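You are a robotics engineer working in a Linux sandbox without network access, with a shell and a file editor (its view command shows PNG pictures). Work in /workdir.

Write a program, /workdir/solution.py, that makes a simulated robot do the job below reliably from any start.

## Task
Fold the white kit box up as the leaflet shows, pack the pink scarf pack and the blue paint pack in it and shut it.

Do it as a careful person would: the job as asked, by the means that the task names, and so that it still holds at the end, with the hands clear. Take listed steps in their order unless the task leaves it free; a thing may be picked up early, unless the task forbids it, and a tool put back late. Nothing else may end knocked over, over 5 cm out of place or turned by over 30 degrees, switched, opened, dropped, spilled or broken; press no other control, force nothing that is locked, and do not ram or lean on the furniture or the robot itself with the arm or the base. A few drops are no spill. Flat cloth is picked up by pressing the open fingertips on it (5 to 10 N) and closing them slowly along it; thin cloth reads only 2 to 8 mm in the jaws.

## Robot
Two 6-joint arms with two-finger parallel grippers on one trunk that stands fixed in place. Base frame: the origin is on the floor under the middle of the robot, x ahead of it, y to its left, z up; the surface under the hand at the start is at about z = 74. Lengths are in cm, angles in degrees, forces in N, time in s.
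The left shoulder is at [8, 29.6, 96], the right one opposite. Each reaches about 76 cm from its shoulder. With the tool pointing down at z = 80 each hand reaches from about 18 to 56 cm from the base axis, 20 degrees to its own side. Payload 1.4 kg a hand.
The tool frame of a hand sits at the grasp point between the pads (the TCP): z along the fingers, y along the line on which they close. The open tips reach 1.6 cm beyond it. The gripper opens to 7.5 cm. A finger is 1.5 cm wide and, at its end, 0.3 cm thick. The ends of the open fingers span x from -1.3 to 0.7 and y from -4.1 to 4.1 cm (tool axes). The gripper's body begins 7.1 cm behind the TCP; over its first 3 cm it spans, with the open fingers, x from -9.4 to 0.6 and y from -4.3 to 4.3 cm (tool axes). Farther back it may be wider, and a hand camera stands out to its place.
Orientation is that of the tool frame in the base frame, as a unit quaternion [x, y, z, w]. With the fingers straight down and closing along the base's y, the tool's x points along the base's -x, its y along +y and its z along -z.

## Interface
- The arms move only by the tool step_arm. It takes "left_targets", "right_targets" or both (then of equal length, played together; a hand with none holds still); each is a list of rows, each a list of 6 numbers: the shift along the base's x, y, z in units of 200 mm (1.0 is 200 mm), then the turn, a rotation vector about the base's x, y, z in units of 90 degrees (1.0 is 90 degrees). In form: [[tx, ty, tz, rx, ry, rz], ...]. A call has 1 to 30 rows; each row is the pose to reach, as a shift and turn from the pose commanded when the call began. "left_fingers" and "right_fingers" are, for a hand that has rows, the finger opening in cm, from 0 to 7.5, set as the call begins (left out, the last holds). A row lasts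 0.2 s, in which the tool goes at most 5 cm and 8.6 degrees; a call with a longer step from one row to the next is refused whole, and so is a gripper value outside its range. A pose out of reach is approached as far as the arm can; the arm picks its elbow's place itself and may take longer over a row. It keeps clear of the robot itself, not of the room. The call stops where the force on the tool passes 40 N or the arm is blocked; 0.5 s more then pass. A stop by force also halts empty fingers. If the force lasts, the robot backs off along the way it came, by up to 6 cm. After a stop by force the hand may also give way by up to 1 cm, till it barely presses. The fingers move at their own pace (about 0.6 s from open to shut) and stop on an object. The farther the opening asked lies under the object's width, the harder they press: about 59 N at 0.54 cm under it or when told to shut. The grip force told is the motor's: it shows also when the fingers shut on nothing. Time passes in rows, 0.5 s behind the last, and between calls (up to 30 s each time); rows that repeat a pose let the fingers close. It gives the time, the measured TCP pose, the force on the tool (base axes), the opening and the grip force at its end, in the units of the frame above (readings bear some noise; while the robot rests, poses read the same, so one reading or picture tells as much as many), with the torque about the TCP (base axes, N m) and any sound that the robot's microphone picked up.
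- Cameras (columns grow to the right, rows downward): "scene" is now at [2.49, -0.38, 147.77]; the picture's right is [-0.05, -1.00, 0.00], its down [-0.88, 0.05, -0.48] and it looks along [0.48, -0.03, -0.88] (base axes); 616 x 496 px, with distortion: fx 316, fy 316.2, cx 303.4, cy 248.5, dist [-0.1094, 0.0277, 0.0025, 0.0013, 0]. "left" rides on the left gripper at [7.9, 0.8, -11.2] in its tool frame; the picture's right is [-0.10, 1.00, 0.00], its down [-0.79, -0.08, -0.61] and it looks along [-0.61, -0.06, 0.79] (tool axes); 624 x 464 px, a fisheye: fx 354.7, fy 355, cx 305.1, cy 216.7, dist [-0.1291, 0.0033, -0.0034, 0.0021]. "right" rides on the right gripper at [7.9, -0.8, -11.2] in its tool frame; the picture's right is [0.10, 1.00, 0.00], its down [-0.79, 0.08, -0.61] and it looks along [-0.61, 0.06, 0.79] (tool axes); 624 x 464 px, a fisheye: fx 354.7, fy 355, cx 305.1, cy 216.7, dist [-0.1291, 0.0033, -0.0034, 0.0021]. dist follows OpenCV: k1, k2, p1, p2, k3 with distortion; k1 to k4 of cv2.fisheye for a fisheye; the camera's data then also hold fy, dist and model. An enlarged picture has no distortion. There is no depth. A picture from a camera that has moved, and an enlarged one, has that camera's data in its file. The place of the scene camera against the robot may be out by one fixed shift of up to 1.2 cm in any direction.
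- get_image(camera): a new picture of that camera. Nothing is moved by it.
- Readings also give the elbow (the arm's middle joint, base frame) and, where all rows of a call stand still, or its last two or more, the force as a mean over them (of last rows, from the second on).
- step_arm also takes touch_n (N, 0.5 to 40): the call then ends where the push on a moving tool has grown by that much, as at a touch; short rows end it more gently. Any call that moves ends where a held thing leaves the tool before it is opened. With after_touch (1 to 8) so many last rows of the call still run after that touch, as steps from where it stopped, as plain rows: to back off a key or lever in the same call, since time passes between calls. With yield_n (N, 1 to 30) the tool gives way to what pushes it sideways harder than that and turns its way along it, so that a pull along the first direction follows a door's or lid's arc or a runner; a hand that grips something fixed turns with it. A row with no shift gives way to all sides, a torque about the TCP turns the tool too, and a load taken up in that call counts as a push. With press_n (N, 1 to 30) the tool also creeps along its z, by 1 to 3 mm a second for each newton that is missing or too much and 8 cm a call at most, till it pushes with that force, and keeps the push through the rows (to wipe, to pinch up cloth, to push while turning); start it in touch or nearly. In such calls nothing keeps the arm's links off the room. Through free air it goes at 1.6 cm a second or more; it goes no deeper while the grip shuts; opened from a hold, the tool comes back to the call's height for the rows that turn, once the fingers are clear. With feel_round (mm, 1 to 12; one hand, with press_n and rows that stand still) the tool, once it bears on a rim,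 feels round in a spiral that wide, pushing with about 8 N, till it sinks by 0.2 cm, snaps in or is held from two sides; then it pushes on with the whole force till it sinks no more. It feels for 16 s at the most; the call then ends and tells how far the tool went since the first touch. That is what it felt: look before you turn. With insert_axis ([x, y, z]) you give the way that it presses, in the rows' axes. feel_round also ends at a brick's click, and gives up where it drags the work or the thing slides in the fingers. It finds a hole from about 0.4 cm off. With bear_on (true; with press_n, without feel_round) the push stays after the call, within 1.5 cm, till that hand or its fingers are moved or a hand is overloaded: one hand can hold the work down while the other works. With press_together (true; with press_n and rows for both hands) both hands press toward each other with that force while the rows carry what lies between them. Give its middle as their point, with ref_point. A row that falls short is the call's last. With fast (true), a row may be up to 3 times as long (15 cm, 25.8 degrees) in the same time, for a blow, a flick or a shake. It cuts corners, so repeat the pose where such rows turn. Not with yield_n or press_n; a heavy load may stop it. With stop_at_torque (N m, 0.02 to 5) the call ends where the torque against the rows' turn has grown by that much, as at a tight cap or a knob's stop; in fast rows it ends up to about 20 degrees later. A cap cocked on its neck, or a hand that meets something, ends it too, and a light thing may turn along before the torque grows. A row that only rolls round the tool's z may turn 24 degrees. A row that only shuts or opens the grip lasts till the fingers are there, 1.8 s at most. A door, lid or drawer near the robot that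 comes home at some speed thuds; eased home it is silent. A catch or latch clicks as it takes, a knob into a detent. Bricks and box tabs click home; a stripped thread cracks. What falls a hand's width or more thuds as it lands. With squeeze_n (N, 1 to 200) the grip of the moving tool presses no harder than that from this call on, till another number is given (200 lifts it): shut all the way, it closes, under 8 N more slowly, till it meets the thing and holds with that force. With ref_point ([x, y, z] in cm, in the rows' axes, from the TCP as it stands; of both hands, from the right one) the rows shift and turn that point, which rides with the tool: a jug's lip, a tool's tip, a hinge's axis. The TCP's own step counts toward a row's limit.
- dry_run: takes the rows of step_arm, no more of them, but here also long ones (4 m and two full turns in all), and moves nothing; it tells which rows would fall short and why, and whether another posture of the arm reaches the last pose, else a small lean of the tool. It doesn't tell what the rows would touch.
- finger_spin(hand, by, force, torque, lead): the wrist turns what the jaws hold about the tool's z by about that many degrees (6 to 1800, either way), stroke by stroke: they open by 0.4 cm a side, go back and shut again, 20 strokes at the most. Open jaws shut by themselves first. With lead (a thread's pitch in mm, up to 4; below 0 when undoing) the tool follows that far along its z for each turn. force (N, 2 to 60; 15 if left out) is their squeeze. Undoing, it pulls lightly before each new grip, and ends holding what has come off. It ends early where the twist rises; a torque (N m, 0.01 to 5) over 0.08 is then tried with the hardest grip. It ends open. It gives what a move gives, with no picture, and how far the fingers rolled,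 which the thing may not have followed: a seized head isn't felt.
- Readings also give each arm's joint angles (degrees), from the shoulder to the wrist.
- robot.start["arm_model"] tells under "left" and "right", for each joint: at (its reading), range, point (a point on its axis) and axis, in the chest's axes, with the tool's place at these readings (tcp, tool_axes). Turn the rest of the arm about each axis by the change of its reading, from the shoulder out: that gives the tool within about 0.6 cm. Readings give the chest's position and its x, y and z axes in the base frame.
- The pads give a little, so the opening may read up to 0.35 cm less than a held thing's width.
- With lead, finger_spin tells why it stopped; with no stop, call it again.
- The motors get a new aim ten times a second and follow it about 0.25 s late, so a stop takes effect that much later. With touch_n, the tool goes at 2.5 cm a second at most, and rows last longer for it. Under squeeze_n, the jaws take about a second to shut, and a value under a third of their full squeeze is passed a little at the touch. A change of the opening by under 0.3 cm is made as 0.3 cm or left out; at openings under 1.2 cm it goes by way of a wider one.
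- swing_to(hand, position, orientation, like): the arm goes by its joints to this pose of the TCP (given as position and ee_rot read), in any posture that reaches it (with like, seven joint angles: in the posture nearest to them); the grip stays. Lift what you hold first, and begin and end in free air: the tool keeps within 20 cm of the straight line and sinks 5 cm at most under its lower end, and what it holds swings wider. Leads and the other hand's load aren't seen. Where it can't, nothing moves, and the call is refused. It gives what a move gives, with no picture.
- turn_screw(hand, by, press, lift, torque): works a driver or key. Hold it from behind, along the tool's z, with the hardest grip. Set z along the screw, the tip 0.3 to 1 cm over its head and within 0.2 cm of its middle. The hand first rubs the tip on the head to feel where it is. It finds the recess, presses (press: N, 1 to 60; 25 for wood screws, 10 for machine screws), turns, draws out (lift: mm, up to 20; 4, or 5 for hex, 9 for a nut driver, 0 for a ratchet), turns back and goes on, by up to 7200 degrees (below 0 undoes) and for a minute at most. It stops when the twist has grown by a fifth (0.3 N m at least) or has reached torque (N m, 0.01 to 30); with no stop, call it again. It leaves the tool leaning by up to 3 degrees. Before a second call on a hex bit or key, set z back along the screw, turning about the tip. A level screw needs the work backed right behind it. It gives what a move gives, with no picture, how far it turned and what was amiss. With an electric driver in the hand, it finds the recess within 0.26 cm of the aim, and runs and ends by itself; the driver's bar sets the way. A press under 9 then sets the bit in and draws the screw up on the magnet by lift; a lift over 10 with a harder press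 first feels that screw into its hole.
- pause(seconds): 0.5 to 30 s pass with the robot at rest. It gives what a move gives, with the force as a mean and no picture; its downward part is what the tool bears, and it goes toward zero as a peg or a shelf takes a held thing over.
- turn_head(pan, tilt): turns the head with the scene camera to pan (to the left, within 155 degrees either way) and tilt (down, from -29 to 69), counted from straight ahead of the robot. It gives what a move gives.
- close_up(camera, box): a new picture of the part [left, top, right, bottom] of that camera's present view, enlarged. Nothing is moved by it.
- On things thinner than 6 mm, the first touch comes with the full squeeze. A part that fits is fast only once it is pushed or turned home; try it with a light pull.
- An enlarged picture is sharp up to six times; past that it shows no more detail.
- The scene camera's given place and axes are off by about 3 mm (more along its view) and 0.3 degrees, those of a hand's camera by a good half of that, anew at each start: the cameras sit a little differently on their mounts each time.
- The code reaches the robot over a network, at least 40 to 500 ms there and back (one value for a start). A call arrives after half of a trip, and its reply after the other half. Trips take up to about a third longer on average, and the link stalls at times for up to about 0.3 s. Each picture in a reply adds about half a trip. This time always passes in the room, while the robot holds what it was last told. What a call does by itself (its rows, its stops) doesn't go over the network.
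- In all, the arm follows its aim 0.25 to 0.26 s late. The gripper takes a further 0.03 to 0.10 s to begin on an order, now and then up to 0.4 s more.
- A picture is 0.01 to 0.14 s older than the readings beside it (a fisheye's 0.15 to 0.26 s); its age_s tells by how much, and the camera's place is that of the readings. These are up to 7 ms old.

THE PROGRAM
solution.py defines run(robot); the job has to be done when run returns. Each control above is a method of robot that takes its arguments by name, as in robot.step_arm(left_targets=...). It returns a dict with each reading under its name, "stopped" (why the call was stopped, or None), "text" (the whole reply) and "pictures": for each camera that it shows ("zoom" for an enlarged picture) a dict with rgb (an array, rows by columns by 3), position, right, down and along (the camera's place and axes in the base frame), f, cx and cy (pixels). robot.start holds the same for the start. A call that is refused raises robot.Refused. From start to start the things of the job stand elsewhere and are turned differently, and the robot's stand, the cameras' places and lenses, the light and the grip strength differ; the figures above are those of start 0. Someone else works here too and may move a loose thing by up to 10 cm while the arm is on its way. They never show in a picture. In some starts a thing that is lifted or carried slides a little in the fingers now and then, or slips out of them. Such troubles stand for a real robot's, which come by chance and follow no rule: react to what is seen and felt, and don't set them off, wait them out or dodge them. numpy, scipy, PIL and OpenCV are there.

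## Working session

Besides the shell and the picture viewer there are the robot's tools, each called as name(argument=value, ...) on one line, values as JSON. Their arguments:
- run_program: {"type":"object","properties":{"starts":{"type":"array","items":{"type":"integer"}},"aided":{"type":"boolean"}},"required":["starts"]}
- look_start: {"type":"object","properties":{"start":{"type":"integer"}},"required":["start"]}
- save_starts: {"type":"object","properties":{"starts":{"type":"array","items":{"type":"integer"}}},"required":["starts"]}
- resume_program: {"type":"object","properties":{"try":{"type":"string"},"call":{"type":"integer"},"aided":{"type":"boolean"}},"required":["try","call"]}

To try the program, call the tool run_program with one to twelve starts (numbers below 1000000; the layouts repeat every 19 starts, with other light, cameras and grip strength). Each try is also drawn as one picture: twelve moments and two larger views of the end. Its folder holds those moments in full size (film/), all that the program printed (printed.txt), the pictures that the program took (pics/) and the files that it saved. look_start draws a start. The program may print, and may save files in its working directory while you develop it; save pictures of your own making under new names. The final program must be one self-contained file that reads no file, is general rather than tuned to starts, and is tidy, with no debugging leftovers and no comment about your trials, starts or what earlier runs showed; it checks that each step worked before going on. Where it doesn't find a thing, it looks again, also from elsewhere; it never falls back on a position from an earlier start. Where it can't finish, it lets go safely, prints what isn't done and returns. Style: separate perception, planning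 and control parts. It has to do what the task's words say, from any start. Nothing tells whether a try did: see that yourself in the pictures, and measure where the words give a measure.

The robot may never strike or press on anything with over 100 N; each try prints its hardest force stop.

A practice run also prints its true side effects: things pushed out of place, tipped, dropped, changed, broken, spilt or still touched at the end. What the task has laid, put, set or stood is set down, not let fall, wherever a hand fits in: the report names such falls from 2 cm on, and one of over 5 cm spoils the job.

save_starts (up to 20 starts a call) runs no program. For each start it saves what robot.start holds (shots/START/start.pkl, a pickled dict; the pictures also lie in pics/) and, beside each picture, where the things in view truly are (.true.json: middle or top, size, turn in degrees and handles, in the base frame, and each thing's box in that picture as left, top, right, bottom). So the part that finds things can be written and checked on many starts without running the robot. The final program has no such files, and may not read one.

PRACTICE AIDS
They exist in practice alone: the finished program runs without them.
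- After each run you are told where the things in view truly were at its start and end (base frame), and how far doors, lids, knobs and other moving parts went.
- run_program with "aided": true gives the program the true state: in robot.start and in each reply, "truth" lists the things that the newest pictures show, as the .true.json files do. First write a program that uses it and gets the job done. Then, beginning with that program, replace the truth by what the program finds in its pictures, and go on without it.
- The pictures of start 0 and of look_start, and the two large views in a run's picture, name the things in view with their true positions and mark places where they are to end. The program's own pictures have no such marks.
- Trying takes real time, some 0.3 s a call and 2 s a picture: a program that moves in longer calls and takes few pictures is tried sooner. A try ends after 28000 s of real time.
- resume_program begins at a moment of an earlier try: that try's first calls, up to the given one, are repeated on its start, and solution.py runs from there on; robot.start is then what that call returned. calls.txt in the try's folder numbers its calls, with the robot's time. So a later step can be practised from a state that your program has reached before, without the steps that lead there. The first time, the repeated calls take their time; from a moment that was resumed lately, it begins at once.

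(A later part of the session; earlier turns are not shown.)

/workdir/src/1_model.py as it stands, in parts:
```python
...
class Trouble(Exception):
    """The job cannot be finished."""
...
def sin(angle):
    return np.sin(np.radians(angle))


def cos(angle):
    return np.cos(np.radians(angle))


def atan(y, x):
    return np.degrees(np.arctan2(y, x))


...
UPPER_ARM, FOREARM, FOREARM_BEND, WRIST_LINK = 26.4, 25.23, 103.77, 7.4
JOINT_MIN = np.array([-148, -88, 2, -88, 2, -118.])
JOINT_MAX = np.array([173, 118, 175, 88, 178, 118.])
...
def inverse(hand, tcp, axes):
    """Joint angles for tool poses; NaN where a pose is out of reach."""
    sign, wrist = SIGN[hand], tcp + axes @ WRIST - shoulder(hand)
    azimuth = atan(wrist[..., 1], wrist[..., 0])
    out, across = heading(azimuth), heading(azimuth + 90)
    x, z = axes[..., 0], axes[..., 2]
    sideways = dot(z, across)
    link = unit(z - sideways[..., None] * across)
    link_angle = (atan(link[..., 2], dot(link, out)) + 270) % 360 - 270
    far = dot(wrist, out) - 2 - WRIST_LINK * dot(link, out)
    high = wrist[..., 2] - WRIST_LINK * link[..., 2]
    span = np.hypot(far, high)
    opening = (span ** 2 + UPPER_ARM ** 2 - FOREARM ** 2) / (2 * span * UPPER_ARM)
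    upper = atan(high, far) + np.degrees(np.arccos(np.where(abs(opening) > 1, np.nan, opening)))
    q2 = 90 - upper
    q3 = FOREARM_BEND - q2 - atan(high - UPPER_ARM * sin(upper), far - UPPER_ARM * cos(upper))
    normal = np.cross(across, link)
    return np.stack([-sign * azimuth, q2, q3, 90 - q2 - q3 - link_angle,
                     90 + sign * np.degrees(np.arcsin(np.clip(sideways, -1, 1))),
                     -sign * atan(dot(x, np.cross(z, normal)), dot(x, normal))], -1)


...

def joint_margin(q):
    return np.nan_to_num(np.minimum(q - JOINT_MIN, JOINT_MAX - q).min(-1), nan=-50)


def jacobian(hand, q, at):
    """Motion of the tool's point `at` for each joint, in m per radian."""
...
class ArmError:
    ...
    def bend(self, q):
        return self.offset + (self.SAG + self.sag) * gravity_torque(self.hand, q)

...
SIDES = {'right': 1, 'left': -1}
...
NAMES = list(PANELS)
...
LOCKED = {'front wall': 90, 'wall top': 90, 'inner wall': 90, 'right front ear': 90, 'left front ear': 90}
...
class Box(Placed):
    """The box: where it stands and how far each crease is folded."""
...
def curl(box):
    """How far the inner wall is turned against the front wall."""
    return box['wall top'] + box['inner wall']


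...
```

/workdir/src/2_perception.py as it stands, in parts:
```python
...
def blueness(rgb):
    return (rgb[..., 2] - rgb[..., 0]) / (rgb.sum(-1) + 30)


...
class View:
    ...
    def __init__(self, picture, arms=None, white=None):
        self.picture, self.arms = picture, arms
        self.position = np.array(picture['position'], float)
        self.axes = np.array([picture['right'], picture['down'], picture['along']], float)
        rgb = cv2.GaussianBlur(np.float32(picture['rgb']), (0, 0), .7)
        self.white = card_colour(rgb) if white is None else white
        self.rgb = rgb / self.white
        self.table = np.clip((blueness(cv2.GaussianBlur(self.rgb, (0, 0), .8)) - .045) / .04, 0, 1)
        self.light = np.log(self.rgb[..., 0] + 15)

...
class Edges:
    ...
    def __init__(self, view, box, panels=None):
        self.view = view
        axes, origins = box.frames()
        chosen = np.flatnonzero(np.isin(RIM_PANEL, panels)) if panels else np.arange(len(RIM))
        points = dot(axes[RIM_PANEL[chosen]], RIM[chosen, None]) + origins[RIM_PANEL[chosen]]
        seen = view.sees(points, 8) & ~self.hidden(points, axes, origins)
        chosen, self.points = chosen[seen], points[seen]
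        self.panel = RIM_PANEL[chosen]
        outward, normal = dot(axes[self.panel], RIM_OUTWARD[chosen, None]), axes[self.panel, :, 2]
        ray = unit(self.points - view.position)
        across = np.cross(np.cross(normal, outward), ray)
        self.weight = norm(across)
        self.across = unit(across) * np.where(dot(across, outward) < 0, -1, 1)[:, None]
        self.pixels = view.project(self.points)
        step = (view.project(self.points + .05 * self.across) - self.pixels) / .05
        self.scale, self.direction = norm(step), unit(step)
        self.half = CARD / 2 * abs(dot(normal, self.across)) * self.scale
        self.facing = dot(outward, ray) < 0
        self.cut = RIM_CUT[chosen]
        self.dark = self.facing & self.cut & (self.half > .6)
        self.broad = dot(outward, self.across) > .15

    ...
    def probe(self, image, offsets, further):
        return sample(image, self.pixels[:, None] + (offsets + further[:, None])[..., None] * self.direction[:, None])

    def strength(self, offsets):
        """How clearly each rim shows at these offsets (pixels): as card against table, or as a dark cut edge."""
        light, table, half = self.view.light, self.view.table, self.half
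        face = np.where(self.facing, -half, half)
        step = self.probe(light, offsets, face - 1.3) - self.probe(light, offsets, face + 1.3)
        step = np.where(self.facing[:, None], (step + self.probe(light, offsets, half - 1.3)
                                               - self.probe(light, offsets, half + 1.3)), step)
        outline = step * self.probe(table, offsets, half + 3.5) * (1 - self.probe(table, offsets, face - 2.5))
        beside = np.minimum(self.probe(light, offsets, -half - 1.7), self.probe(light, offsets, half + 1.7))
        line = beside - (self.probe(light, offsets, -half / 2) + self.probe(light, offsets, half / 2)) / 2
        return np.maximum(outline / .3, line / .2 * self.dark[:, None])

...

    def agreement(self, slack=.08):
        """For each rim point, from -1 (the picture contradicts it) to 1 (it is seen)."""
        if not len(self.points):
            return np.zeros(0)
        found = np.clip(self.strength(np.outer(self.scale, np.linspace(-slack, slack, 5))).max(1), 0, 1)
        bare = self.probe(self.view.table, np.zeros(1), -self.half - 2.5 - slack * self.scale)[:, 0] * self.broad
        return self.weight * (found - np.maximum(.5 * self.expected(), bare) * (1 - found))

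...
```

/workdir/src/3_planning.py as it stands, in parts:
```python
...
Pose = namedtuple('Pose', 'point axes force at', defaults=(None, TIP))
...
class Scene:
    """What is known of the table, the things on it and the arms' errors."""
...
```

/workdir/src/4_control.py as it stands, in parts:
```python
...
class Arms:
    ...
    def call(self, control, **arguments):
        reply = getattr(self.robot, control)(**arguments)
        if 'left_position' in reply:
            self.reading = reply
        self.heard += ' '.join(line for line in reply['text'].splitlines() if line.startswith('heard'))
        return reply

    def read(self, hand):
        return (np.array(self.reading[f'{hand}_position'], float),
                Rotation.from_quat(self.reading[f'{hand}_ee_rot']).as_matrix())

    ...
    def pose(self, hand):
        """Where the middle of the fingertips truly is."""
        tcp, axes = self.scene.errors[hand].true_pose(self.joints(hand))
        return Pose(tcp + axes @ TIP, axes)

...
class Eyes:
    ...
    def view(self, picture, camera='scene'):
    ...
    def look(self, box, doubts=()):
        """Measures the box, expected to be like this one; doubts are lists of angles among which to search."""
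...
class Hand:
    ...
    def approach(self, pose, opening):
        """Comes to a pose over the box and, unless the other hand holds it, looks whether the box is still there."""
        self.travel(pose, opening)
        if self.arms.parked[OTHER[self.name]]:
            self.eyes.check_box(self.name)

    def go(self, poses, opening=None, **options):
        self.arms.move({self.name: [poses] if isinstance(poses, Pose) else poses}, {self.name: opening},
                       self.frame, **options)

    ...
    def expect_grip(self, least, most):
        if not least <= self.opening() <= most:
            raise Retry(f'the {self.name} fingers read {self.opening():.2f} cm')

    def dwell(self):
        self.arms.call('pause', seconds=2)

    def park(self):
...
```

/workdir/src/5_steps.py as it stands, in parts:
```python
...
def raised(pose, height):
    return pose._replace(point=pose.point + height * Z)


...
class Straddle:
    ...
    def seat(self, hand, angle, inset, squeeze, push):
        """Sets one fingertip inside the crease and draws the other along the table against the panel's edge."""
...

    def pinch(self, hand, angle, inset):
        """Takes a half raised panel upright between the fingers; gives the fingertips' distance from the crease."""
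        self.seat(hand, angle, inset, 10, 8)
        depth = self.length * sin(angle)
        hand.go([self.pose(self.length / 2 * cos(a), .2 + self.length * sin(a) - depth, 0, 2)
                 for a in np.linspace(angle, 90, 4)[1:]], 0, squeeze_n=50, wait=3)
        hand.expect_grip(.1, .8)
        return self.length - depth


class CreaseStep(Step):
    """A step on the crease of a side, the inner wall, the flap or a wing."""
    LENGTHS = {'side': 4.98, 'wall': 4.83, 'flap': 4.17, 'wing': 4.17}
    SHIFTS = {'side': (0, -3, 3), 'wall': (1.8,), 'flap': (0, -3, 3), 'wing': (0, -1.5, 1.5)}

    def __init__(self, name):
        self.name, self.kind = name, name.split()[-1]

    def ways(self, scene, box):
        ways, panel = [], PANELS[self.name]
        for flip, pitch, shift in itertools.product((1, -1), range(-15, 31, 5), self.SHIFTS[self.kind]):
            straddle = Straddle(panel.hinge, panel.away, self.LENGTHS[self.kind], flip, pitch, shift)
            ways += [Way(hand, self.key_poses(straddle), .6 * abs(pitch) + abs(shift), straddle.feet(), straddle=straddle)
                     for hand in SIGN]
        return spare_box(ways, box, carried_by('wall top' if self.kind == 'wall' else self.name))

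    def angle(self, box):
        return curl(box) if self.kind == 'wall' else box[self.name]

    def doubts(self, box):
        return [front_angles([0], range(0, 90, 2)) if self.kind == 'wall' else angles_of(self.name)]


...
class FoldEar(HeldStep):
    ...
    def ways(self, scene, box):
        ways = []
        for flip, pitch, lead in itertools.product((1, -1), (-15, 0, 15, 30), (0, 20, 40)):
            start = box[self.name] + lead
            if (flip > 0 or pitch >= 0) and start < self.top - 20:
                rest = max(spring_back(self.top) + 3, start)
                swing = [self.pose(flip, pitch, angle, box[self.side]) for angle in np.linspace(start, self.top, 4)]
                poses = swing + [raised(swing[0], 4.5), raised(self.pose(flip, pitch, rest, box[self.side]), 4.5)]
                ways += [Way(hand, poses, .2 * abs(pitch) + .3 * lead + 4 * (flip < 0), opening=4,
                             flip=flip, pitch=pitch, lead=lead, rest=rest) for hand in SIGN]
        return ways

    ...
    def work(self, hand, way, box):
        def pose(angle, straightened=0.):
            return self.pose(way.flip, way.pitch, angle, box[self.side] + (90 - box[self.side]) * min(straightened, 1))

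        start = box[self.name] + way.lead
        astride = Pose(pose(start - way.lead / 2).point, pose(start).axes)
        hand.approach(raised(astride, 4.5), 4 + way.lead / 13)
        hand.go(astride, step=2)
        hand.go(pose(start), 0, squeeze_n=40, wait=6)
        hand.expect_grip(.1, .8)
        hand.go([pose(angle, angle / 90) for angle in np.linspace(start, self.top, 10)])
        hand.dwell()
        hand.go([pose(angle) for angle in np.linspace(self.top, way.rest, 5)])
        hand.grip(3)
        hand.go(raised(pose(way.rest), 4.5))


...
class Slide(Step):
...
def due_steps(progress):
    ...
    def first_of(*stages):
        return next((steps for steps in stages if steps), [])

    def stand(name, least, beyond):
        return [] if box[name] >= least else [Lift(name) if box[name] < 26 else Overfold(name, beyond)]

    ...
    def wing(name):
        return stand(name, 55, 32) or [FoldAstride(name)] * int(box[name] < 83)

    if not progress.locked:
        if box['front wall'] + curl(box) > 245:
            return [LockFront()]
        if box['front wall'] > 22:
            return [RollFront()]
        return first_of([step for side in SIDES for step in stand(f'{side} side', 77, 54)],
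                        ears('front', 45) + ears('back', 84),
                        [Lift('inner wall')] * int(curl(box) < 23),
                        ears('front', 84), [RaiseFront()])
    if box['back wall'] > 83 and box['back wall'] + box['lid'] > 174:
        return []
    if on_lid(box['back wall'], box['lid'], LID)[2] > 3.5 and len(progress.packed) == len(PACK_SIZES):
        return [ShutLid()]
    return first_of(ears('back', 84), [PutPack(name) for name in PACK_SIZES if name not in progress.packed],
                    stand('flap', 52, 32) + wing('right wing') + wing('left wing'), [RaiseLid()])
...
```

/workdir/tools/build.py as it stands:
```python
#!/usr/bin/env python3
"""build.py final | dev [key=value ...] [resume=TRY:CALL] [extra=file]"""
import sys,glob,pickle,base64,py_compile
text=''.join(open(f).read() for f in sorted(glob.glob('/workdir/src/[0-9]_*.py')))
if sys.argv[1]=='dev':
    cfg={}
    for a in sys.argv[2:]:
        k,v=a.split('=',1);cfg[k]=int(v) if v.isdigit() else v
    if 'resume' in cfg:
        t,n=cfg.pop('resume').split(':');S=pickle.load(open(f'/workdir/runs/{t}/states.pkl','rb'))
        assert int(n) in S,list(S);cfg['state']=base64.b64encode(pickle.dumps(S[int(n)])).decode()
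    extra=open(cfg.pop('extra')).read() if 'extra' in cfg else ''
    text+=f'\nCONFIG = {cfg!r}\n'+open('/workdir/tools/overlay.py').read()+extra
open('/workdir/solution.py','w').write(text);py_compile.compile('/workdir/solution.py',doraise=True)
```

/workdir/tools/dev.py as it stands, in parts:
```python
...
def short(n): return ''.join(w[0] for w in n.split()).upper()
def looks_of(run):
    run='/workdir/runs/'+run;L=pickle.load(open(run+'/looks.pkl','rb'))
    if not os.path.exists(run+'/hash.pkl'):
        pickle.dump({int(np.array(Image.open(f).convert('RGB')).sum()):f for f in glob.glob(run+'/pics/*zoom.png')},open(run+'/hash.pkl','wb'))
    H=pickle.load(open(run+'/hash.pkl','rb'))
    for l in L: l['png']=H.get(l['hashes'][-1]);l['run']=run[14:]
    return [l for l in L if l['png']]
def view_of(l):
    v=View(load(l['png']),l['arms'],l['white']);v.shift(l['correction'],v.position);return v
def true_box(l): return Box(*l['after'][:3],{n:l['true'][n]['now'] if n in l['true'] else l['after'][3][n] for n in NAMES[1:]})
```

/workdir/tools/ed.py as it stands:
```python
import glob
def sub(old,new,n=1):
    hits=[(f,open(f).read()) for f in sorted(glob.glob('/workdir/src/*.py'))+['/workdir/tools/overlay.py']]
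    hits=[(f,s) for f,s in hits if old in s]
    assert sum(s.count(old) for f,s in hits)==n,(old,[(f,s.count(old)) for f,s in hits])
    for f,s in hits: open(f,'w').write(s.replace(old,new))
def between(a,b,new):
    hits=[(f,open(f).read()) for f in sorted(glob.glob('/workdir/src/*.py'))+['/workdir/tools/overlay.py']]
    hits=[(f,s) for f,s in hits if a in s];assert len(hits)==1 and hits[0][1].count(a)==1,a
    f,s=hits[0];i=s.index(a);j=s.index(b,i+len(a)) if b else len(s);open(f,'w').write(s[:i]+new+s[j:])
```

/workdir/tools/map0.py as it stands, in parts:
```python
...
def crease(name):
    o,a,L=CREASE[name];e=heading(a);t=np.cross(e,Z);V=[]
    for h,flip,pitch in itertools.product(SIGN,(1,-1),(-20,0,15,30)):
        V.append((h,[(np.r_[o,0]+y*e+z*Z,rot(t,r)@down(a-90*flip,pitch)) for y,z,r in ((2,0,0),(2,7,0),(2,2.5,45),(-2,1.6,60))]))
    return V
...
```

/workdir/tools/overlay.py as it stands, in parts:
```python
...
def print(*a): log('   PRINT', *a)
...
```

View /tmp/m.png

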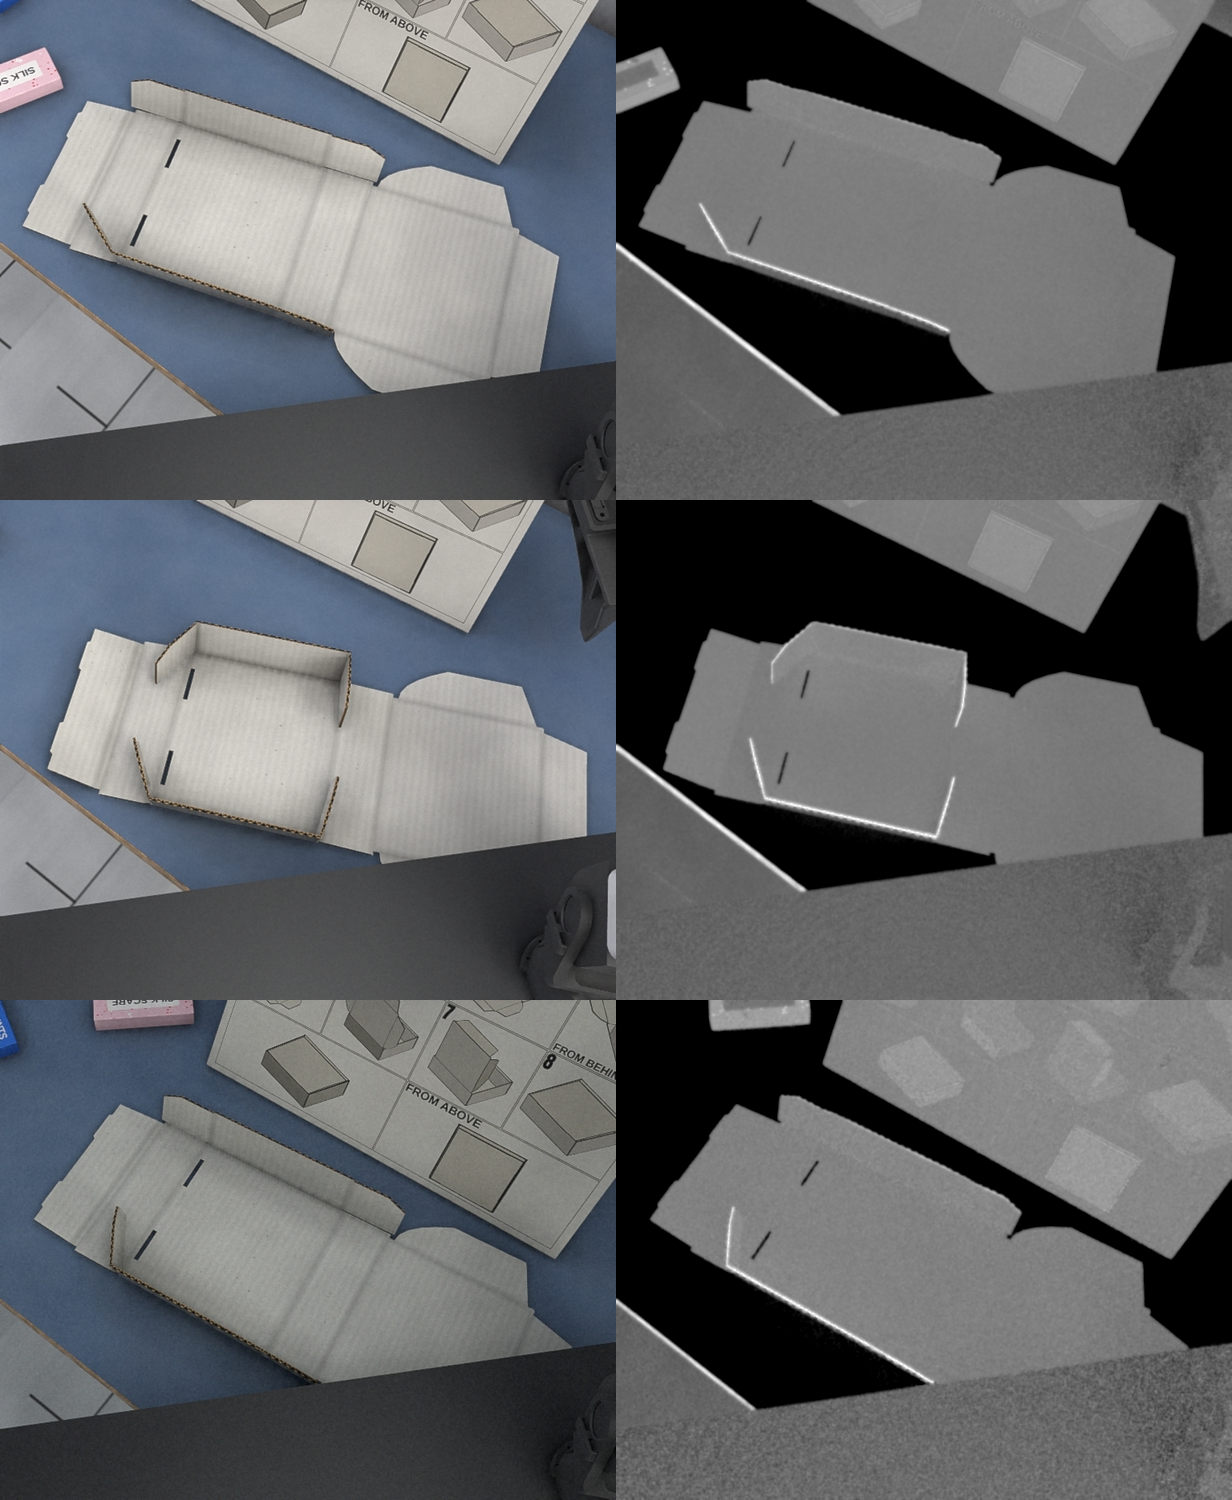

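```bash
cd /workdir && cat > /tmp/e.py <<'EOF'
exec(open('/workdir/tools/ed.py').read())
sub('''        self.table = np.clip((blueness(cv2.GaussianBlur(self.rgb, (0, 0), .8)) - .045) / .04, 0, 1)
''','''        self.brown = -blueness(cv2.GaussianBlur(self.rgb, (0, 0), .8))
        self.table = np.clip((-self.brown - .045) / .04, 0, 1)
''')
sub('''        self.dark = self.facing & self.cut & (self.half > .6)
''','''        self.core = self.facing & self.cut & (self.half > .6)
''')
sub('as card against table, or as a dark cut edge."""','as card against table, or by its brown core."""')
between('''        beside = np.minimum(self.probe(light''','''    def agreement(''','''        brown = self.view.brown
        beside = np.maximum(self.probe(brown, offsets, -half - 2.5), self.probe(brown, offsets, half + 2.5))
        core = self.probe(brown, offsets, 0 * half) - np.maximum(beside, -.01)
        return np.where(self.core[:, None], np.maximum(core / .04, np.tanh(outline / .3) * .65), outline / .3)

    def expected(self):
        return self.core | (self.probe(self.view.table, np.zeros(1), self.half + 3.5)[:, 0] > .5)

''')
EOF
python3 /tmp/e.py; cat > tools/evl.py <<'EOF'
exec(open('/workdir/tools/dev.py').read())
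class FE(Eyes):
    def __init__(s,l):
        s.scene=Scene();s.scene.locked=l['locked'];s.v=view_of(l)
    def zoom(s,*a,**k): return s.v
    def search_box(s,*a): raise Trouble('lost')
E=[];T=0
for run in sys.argv[1:]:
    for l in looks_of(run):
        e=FE(l);t=time.time()
        try: e.look(Box(*l['before']),l['doubts'])
        except Trouble: print(run,l['n'],'LOST');continue
        T+=time.time()-t;b=e.scene.box;tb=true_box(l)
        fresh=[n for n in NAMES[1:] if n in l['true'] and l['true'][n]['call']>=l['n']-1 and n not in('wall top','inner wall') and not(l['locked'] and n in LOCKED)]
        err={short(n):(b[n],tb[n]) for n in fresh}
        if not l['locked']: err['curl']=(curl(b),curl(tb))
        E+=[(k,a-t) for k,(a,t) in err.items() if t>10]
        bad=' '.join(f'{k}={a:.0f}/{t:.0f}' for k,(a,t) in err.items() if abs(a-t)>(3.5 if t>10 else 7))
        if bad: print(run,l['n'],bad)
for k in sorted({k for k,_ in E}):
    x=np.array([v for j,v in E if j==k]);print(k,len(x),'%.1f±%.1f'%(x.mean(),x.std()),end=' | ')
print('time',T)
EOF
python3 tools/evl.py 063_start13 063_start16
```

```text
063_start13 605 curl=17/22
LBE 11 -0.1±0.3 | LFE 9 0.4±0.1 | LS 40 0.8±0.8 | RBE 15 -0.3±0.6 | RFE 37 1.1±0.7 | RS 58 0.7±0.5 | curl 4 -2.2±1.9 | time 21.251229763031006
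```

```bash
cd /workdir && cat > /tmp/e.py <<'EOF'
exec(open('/workdir/tools/ed.py').read())
sub('''    upper = atan(high, far) + np.degrees(np.arccos(np.where(abs(opening) > 1, np.nan, opening)))
''','''    beyond = (span > UPPER_ARM + FOREARM + .7) | (span < 5)
    upper = atan(high, far) + np.degrees(np.arccos(np.where(beyond, np.nan, np.clip(opening, -1, 1))))
''')
sub('''def joint_margin(q):
    return np.nan_to_num(np.minimum(q - JOINT_MIN, JOINT_MAX - q).min(-1), nan=-50)
''','''def joint_margin(q):
    """Degrees to the nearest joint's end, or eighths of a cm to the end of the arm's reach."""
    stretch = (UPPER_ARM + FOREARM) * (1 - cos((q[..., 2] + 90 - FOREARM_BEND) / 2))
    return np.nan_to_num(np.minimum(np.minimum(q - JOINT_MIN, JOINT_MAX - q).min(-1), 8 * stretch), nan=-50)
''')
between('''    def pinch(self, hand, angle, inset):''','''class CreaseStep(Step):''','''    def pinch(self, hand, angle, inset):
        """Takes a raised panel upright between the fingers; gives the fingertips' distance from the crease."""
        radius = max(self.length * (1 - sin(angle)), self.length / 2)
        if angle > 45:
            astride = self.pose(radius * cos(angle), radius * sin(angle))
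            hand.approach(raised(astride, 5), 4.5)
            hand.go(astride, step=2)
            hand.go(self.pose(0, .2 + radius, 0, 2), 0, squeeze_n=50, wait=5)
        else:
            self.seat(hand, angle, inset, 10, 8)
            rise = radius / (1 - sin(angle))
            hand.go([self.pose(self.length / 2 * cos(a), .2 + rise * (sin(a) - sin(angle)), 0, 2)
                     for a in np.linspace(angle, 90, 4)[1:]], 0, squeeze_n=50, wait=3)
        hand.expect_grip(.1, .8)
        return radius


''')
sub('''    def dwell(self):
        self.arms.call('pause', seconds=2)
''','''    def dwell(self, seconds=8):
        """Holds a crease bent, so that it takes more of the bend."""
        self.arms.call('pause', seconds=seconds)
''')
sub('''        hand.go([pose(angle, angle / 90) for angle in np.linspace(start, self.top, 10)])
        hand.dwell()
''','''        hand.go([pose(angle, angle / 90) for angle in np.linspace(start, self.top, 10)])
        hand.dwell(8 if self.top > 130 else 1)
''')
sub('''                poses = swing + [raised(swing[0], 4.5), raised(self.pose(flip, pitch, rest, box[self.side]), 4.5)]
''','''                astride = swing[0]._replace(point=self.pose(flip, pitch, start - lead / 2, box[self.side]).point)
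                poses = [astride, raised(astride, 4.5), *swing, raised(self.pose(flip, pitch, rest, box[self.side]), 4.5)]
''')
sub('''        astride = Pose(pose(start - way.lead / 2).point, pose(start).axes)
        hand.approach(raised(astride, 4.5), 4 + way.lead / 13)
        hand.go(astride, step=2)
''','''        hand.approach(way.poses[1], 4 + way.lead / 13)
        hand.go(way.poses[0], step=2)
''')
sub('''        return first_of([step for side in SIDES for step in stand(f'{side} side', 77, 54)],
''','''        upright = 72 if max(box[name] for name in NAMES if name.endswith('ear')) < 30 else 58
        return first_of([step for side in SIDES for step in stand(f'{side} side', upright, 54)],
''')
EOF
python3 /tmp/e.py; tools/build.py dev tail=300 resume=063_start16:188
```

```text
(no output)
```

resume_program(try="063_start16", call=188, aided=true)

```text
start 16: the program ran to its end; ended at 745 s after 217 calls; force stops 0; side effects: none; picture: runs/064_start16/film.png
truly, at the start (base frame, cm): white kit box middle [40.0, -0.3, 74.1], turned 141.0 degrees; pink scarf pack middle [65.1, -1.8, 75.0], turned 87.0 degrees; white kit box inside top [39.9, -0.4, 74.3], turned 141.0 degrees; blue paint pack middle [65.9, 16.3, 74.9], turned -165.0 degrees; white kit box back wall middle [33.3, -8.7, 74.1], turned to -0.0 degrees (shut 90.0, open 0.0); white kit box right front ear middle [38.0, 15.1, 74.1], turned to -0.0 degrees (shut 90.0, open 0.0); white kit box lid middle [26.9, -16.6, 74.1], turned to 0.0 degrees (shut 90.0, open 0.0); white kit box right back ear middle [24.6, -1.6, 74.1], turned to 0.0 degrees (shut 90.0, open 0.0); white kit box right side middle [31.2, 6.7, 74.1], turned to 0.0 degrees (shut 90.0, open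 0.0); white kit box left back ear middle [42.0, -15.7, 74.1], turned to 0.0 degrees (shut 90.0, open 0.0); white kit box right lid wing middle [18.7, -10.5, 74.1], turned to 0.0 degrees (shut 90.0, open 0.0); white kit box left lid wing middle [34.6, -23.3, 74.1], turned to 0.0 degrees (shut 90.0, open 0.0); white kit box front wall middle [46.7, 8.0, 74.1], turned to -0.0 degrees (shut 90.0, open 0.0); white kit box wall top middle [48.5, 10.3, 74.1], turned to -0.0 degrees (shut 90.0, open 0.0); white kit box inner wall middle [50.3, 12.5, 74.1], turned to -0.0 degrees (shut 90.0, open 0.0); white kit box lid flap middle [20.8, -24.2, 74.1], turned to 0.0 degrees (shut 90.0, open 0.0)
truly, at the end (base frame, cm): white kit box middle [33.8, -7.7, 74.2], turned 142.0 degrees; pink scarf pack middle [65.1, -1.8, 75.0], turned 87.0 degrees; white kit box inside top [33.7, -7.8, 74.3], turned 142.0 degrees; blue paint pack middle [65.9, 16.3, 74.9], turned -165.0 degrees; white kit box left lid wing middle [28.7, -30.7, 74.2], turned to 1.0 degrees (shut 90.0, open 0.0); kit box leaflet middle [49.0, -30.0, 87.3], turned -132.0 degrees; white kit box lid flap middle [14.9, -31.8, 74.2], turned to 0.0 degrees (shut 90.0, open 0.0); white kit box lid middle [20.9, -24.2, 74.1], turned to 0.1 degrees (shut 90.0, open 0.0); white kit box left back ear middle [34.1, -18.3, 77.5], turned to 83.0 degrees (shut 90.0, open 0.0); white kit box back wall middle [27.2, -16.1, 74.2], turned to 0.1 degrees (shut 90.0, open 0.0); white kit box right lid wing middle [12.7, -18.1, 74.2], turned to 0.0 degrees (shut 90.0, open 0.0); white kit box left side middle [41.3, -13.5, 76.6], turned to 71.2 degrees (shut 90.0, open 0.0); white kit box right back ear middle [20.0, -10.4, 76.6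], turned to -0.7 degrees (shut 90.0, open 0.0); white kit box right front ear middle [34.2, 3.7, 77.3], turned to 62.1 degrees (shut 90.0, open 0.0); white kit box right side middle [26.6, -2.0, 76.7], turned to 77.2 degrees (shut 90.0, open 0.0); white kit box left front ear middle [47.9, -5.1, 76.6], turned to -0.6 degrees (shut 90.0, open 0.0)
truly, parts that move: white kit box back wall turns from 90 (shut) to 0 (open) degrees: -0 at the start, -0.8 to 1.6 on the way, 0.1 at the end; white kit box right front ear turns from 90 (shut) to 0 (open) degrees: -0 at the start, -6.8 to 112.5 on the way, 62.1 at the end; white kit box lid turns from 90 (shut) to 0 (open) degrees: 0 at the start, -0.5 to 0.4 on the way, 0.1 at the end; white kit box right back ear turns from 90 (shut) to 0 (open) degrees: 0 at the start, -7.1 to 0.2 on the way, -0.7 at the end; white kit box right side turns from 90 (shut) to 0 (open) degrees: 0 at the start, 0 to 139.5 on the way, 77.2 at the end; white kit box left back ear turns from 90 (shut) to 0 (open) degrees: 0 at the start, -7.3 to 139.2 on the way, 83 at the end; white kit box right lid wing turns from 90 (shut) to 0 (open) degrees: 0 at the start, -0.3 to 0.7 on the way, 0 at the end; white kit box left lid wing turns from 90 (shut) to 0 (open) degrees: 0 at the start, 0 to 1.4 on the way, 1 at the end
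 row 1 (row 1: the arm would meet the othe
[405] 391s    =: at (33.9 -7.8 51.9) err (0.1 -0.1 -0.1)
   PRINT Stopped: could not fold the left back ear in. Not done: fold the left front ear in, fold the right back ear in, fold the right back ear in, fold the left back ear in, lift the inner wall, fol
```

```bash
cd /workdir; ls; ls src tools; wc -l src/*; grep -v '^      ' runs/064_start16/log.txt | cut -c1-260 | head -80
```

```text
__pycache__
lib0.py
lib1.py
lib2.py
ops1.py
ops2.py
pics
runs
shots
solution.py
src
start0
tools
src:
1_model.py
2_perception.py
3_planning.py
4_control.py
5_steps.py

tools:
arms1.py
arms2.py
body0.py
body1.py
build.py
cal0.py
cal1.py
col0.py
dev.py
ed.py
evl.py
fit0.py
geo.py
kin.py
map0.py
mk.sh
mont.py
overlay.py
packs0.py
parked.py
top.py
   441 src/1_model.py
   411 src/2_perception.py
   217 src/3_planning.py
   347 src/4_control.py
   876 src/5_steps.py
  2292 total
[189] 151s prepared: at (34.1 -7.9 52.2) err (0.0 -0.2 0.2) RS=77/77 RFE=62/62 LS=78/78
   leaflet (41.6 -23.4 -43.3) ([49.0, -30.0, 87.3], -132.0)
   pink scarf pack (65.1 -2.0 87.6) ([65.1, -1.8, 75.0], 87.0)
   blue paint pack (65.9 16.1 14.7) ([65.9, 16.3, 74.9], -165.0)
[189] 151s > fold the left back ear in right e15 c16 flip=-1 pitch=30 lead=20 | hold (12 0) e30 c2
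[205] 169s    =: at (34.2 -7.9 52.0) err (0.1 -0.2 0.0) LBE=61/61 LW=3/1
[205] 169s > fold the left back ear in right e21 c15 flip=1 pitch=-15 lead=40 | hold (16 0) e30 c2
   PRINT fold the left back ear in: the right fingers read 0.86 cm; looking again
[223] 190s    =: at (34.2 -7.9 52.1) err (0.1 -0.2 0.1) LS=74/72
[223] 190s > fold the left back ear in right e17 c15 flip=1 pitch=-15 lead=40 | hold (16 -6) e30 c2
   [232] !! right hand out of reach, approached as far as the arm can: row 11 (row 11: the arm would meet the ot
   [234] !! right hand out of reach, approached as far as the arm can: row 1 (row 1: the arm would meet the othe
   PRINT fold the left back ear in: out of reach; looking again
   [237] !! right hand out of reach, approached as far as the arm can: row 1 (row 1: the arm would meet the othe
   [238] !! right hand out of reach, approached as far as the arm can: row 1 (row 1: the arm would meet the othe
   [239] !! right hand out of reach, approached as far as the arm can: row 1 (row 1: the arm would meet the othe
   [240] !! right hand out of reach, approached as far as the arm can: row 1 (row 1: the arm would meet the othe
   [241] !! right hand out of reach, approached as far as the arm can: row 1 (row 1: the arm would meet the othe
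   [242] !! right hand out of reach, approached as far as the arm can: row 1 (row 1: the arm would meet the othe
[249] 223s    =: at (34.1 -7.9 52.1) err (0.0 -0.2 0.1) LBE=82/82
[249] 223s > fold the left back ear in right e19 c9 flip=1 pitch=-15 lead=20 | hold (16 -6) e30 c2
   [258] !! right hand out of reach, approached as far as the arm can: row 11 (row 11: the arm would meet the ot
   [260] !! right hand out of reach, approached as far as the arm can: row 1 (row 1: the arm would meet the othe
   PRINT fold the left back ear in: out of reach; looking again
   [263] !! right hand out of reach, approached as far as the arm can: row 1 (row 1: the arm would meet the othe
   [264] !! right hand out of reach, approached as far as the arm can: row 1 (row 1: the arm would meet the othe
   [265] !! right hand out of reach, approached as far as the arm can: row 1 (row 1: the arm would meet the othe
   [266] !! right hand out of reach, approached as far as the arm can: row 1 (row 1: the arm would meet the othe
   [267] !! right hand out of reach, approached as far as the arm can: row 1 (row 1: the arm would meet the othe
   [268] !! right hand out of reach, approached as far as the arm can: row 1 (row 1: the arm would meet the othe
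[275] 252s    =: at (34.1 -7.9 52.0) err (0.1 -0.2 0.0)
[275] 252s > fold the left back ear in right e20 c9 flip=1 pitch=-15 lead=20 | hold (16 -6) e30 c2
   [284] !! right hand out of reach, approached as far as the arm can: row 11 (row 11: the arm would meet the ot
   [286] !! right hand out of reach, approached as far as the arm can: row 1 (row 1: the arm would meet the othe
   PRINT fold the left back ear in: out of reach; looking again
   [289] !! right hand out of reach, approached as far as the arm can: row 1 (row 1: the arm would meet the othe
   [290] !! right hand out of reach, approached as far as the arm can: row 1 (row 1: the arm would meet the othe
   [291] !! right hand out of reach, approached as far as the arm can: row 1 (row 1: the arm would meet the othe
   [292] !! right hand out of reach, approached as far as the arm can: row 1 (row 1: the arm would meet the othe
   [293] !! right hand out of reach, approached as far as the arm can: row 1 (row 1: the arm would meet the othe
   [294] !! right hand out of reach, approached as far as the arm can: row 1 (row 1: the arm would meet the othe
[301] 279s    =: at (34.1 -7.9 52.0) err (0.1 -0.2 0.0)
[301] 279s > fold the left back ear in right e20 c9 flip=1 pitch=-15 lead=20 | hold (16 -6) e30 c2
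   [310] !! right hand out of reach, approached as far as the arm can: row 11 (row 11: the arm would meet the ot
   [312] !! right hand out of reach, approached as far as the arm can: row 1 (row 1: the arm would meet the othe
   PRINT fold the left back ear in: out of reach; looking again
   [315] !! right hand out of reach, approached as far as the arm can: row 1 (row 1: the arm would meet the othe
   [316] !! right hand out of reach, approached as far as the arm can: row 1 (row 1: the arm would meet the othe
   [317] !! right hand out of reach, approached as far as the arm can: row 1 (row 1: the arm would meet the othe
   [318] !! right hand out of reach, approached as far as the arm can: row 1 (row 1: the arm would meet the othe
   [319] !! right hand out of reach, approached as far as the arm can: row 1 (row 1: the arm would meet the othe
   [320] !! right hand out of reach, approached as far as the arm can: row 1 (row 1: the arm would meet the othe
[327] 307s    =: at (34.1 -7.9 52.0) err (0.1 -0.2 -0.0)
[327] 307s > fold the left back ear in right e20 c9 flip=1 pitch=-15 lead=20 | hold (16 -6) e30 c2
   [336] !! right hand out of reach, approached as far as the arm can: row 11 (row 11: the arm would meet the ot
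   [338] !! right hand out of reach, approached as far as the arm can: row 1 (row 1: the arm would meet the othe
   PRINT fold the left back ear in: out of reach; looking again
   [341] !! right hand out of reach, approached as far as the arm can: row 1 (row 1: the arm would meet the othe
   [342] !! right hand out of reach, approached as far as the arm can: row 1 (row 1: the arm would meet the othe
   [343] !! right hand out of reach, approached as far as the arm can: row 1 (row 1: the arm would meet the othe
   [344] !! right hand out of reach, approached as far as the arm can: row 1 (row 1: the arm would meet the othe
   [345] !! right hand out of reach, approached as far as the arm can: row 1 (row 1: the arm would meet the othe
   [346] !! right hand out of reach, approached as far as the arm can: row 1 (row 1: the arm would meet the othe
[353] 333s    =: at (34.0 -7.8 51.8) err (0.1 -0.1 -0.2)
[353] 333s > fold the left back ear in right e20 c9 flip=1 pitch=-15 lead=20 | hold (16 -6) e30 c2
   [362] !! right hand out of reach, approached as far as the arm can: row 11 (row 11: the arm would meet the ot
   [364] !! right hand out of reach, approached as far as the arm can: row 1 (row 1: the arm would meet the othe
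   PRINT fold the left back ear in: out of reach; looking again
   [367] !! right hand out of reach, approached as far as the arm can: row 1 (row 1: the arm would meet the othe
   [368] !! right hand out of reach, approached as far as the arm can: row 1 (row 1: the arm would meet the othe
   [369] !! right hand out of reach, approached as far as the arm can: row 1 (row 1: the arm would meet the othe
   [370] !! right hand out of reach, approached as far as the arm can: row 1 (row 1: the arm would meet the othe
   [371] !! right hand out of reach, approached as far as the arm can: row 1 (row 1: the arm would meet the othe
   [372] !! right hand out of reach, approached as far as the arm can: row 1 (row 1: the arm would meet the othe
[379] 362s    =: at (34.0 -7.8 51.7) err (0.1 -0.1 -0.3)
[379] 362s > fold the left back ear in right e21 c9 flip=1 pitch=-15 lead=20 | hold (16 -6) e30 c2
   [388] !! right hand out of reach, approached as far as the arm can: row 11 (row 11: the arm would meet the ot
   [390] !! right hand out of reach, approached as far as the arm can: row 1 (row 1: the arm would meet the othe
   PRINT fold the left back ear in: out of reach; looking again
   [393] !! right hand out of reach, approached as far as the arm can: row 1 (row 1: the arm would meet the othe
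```

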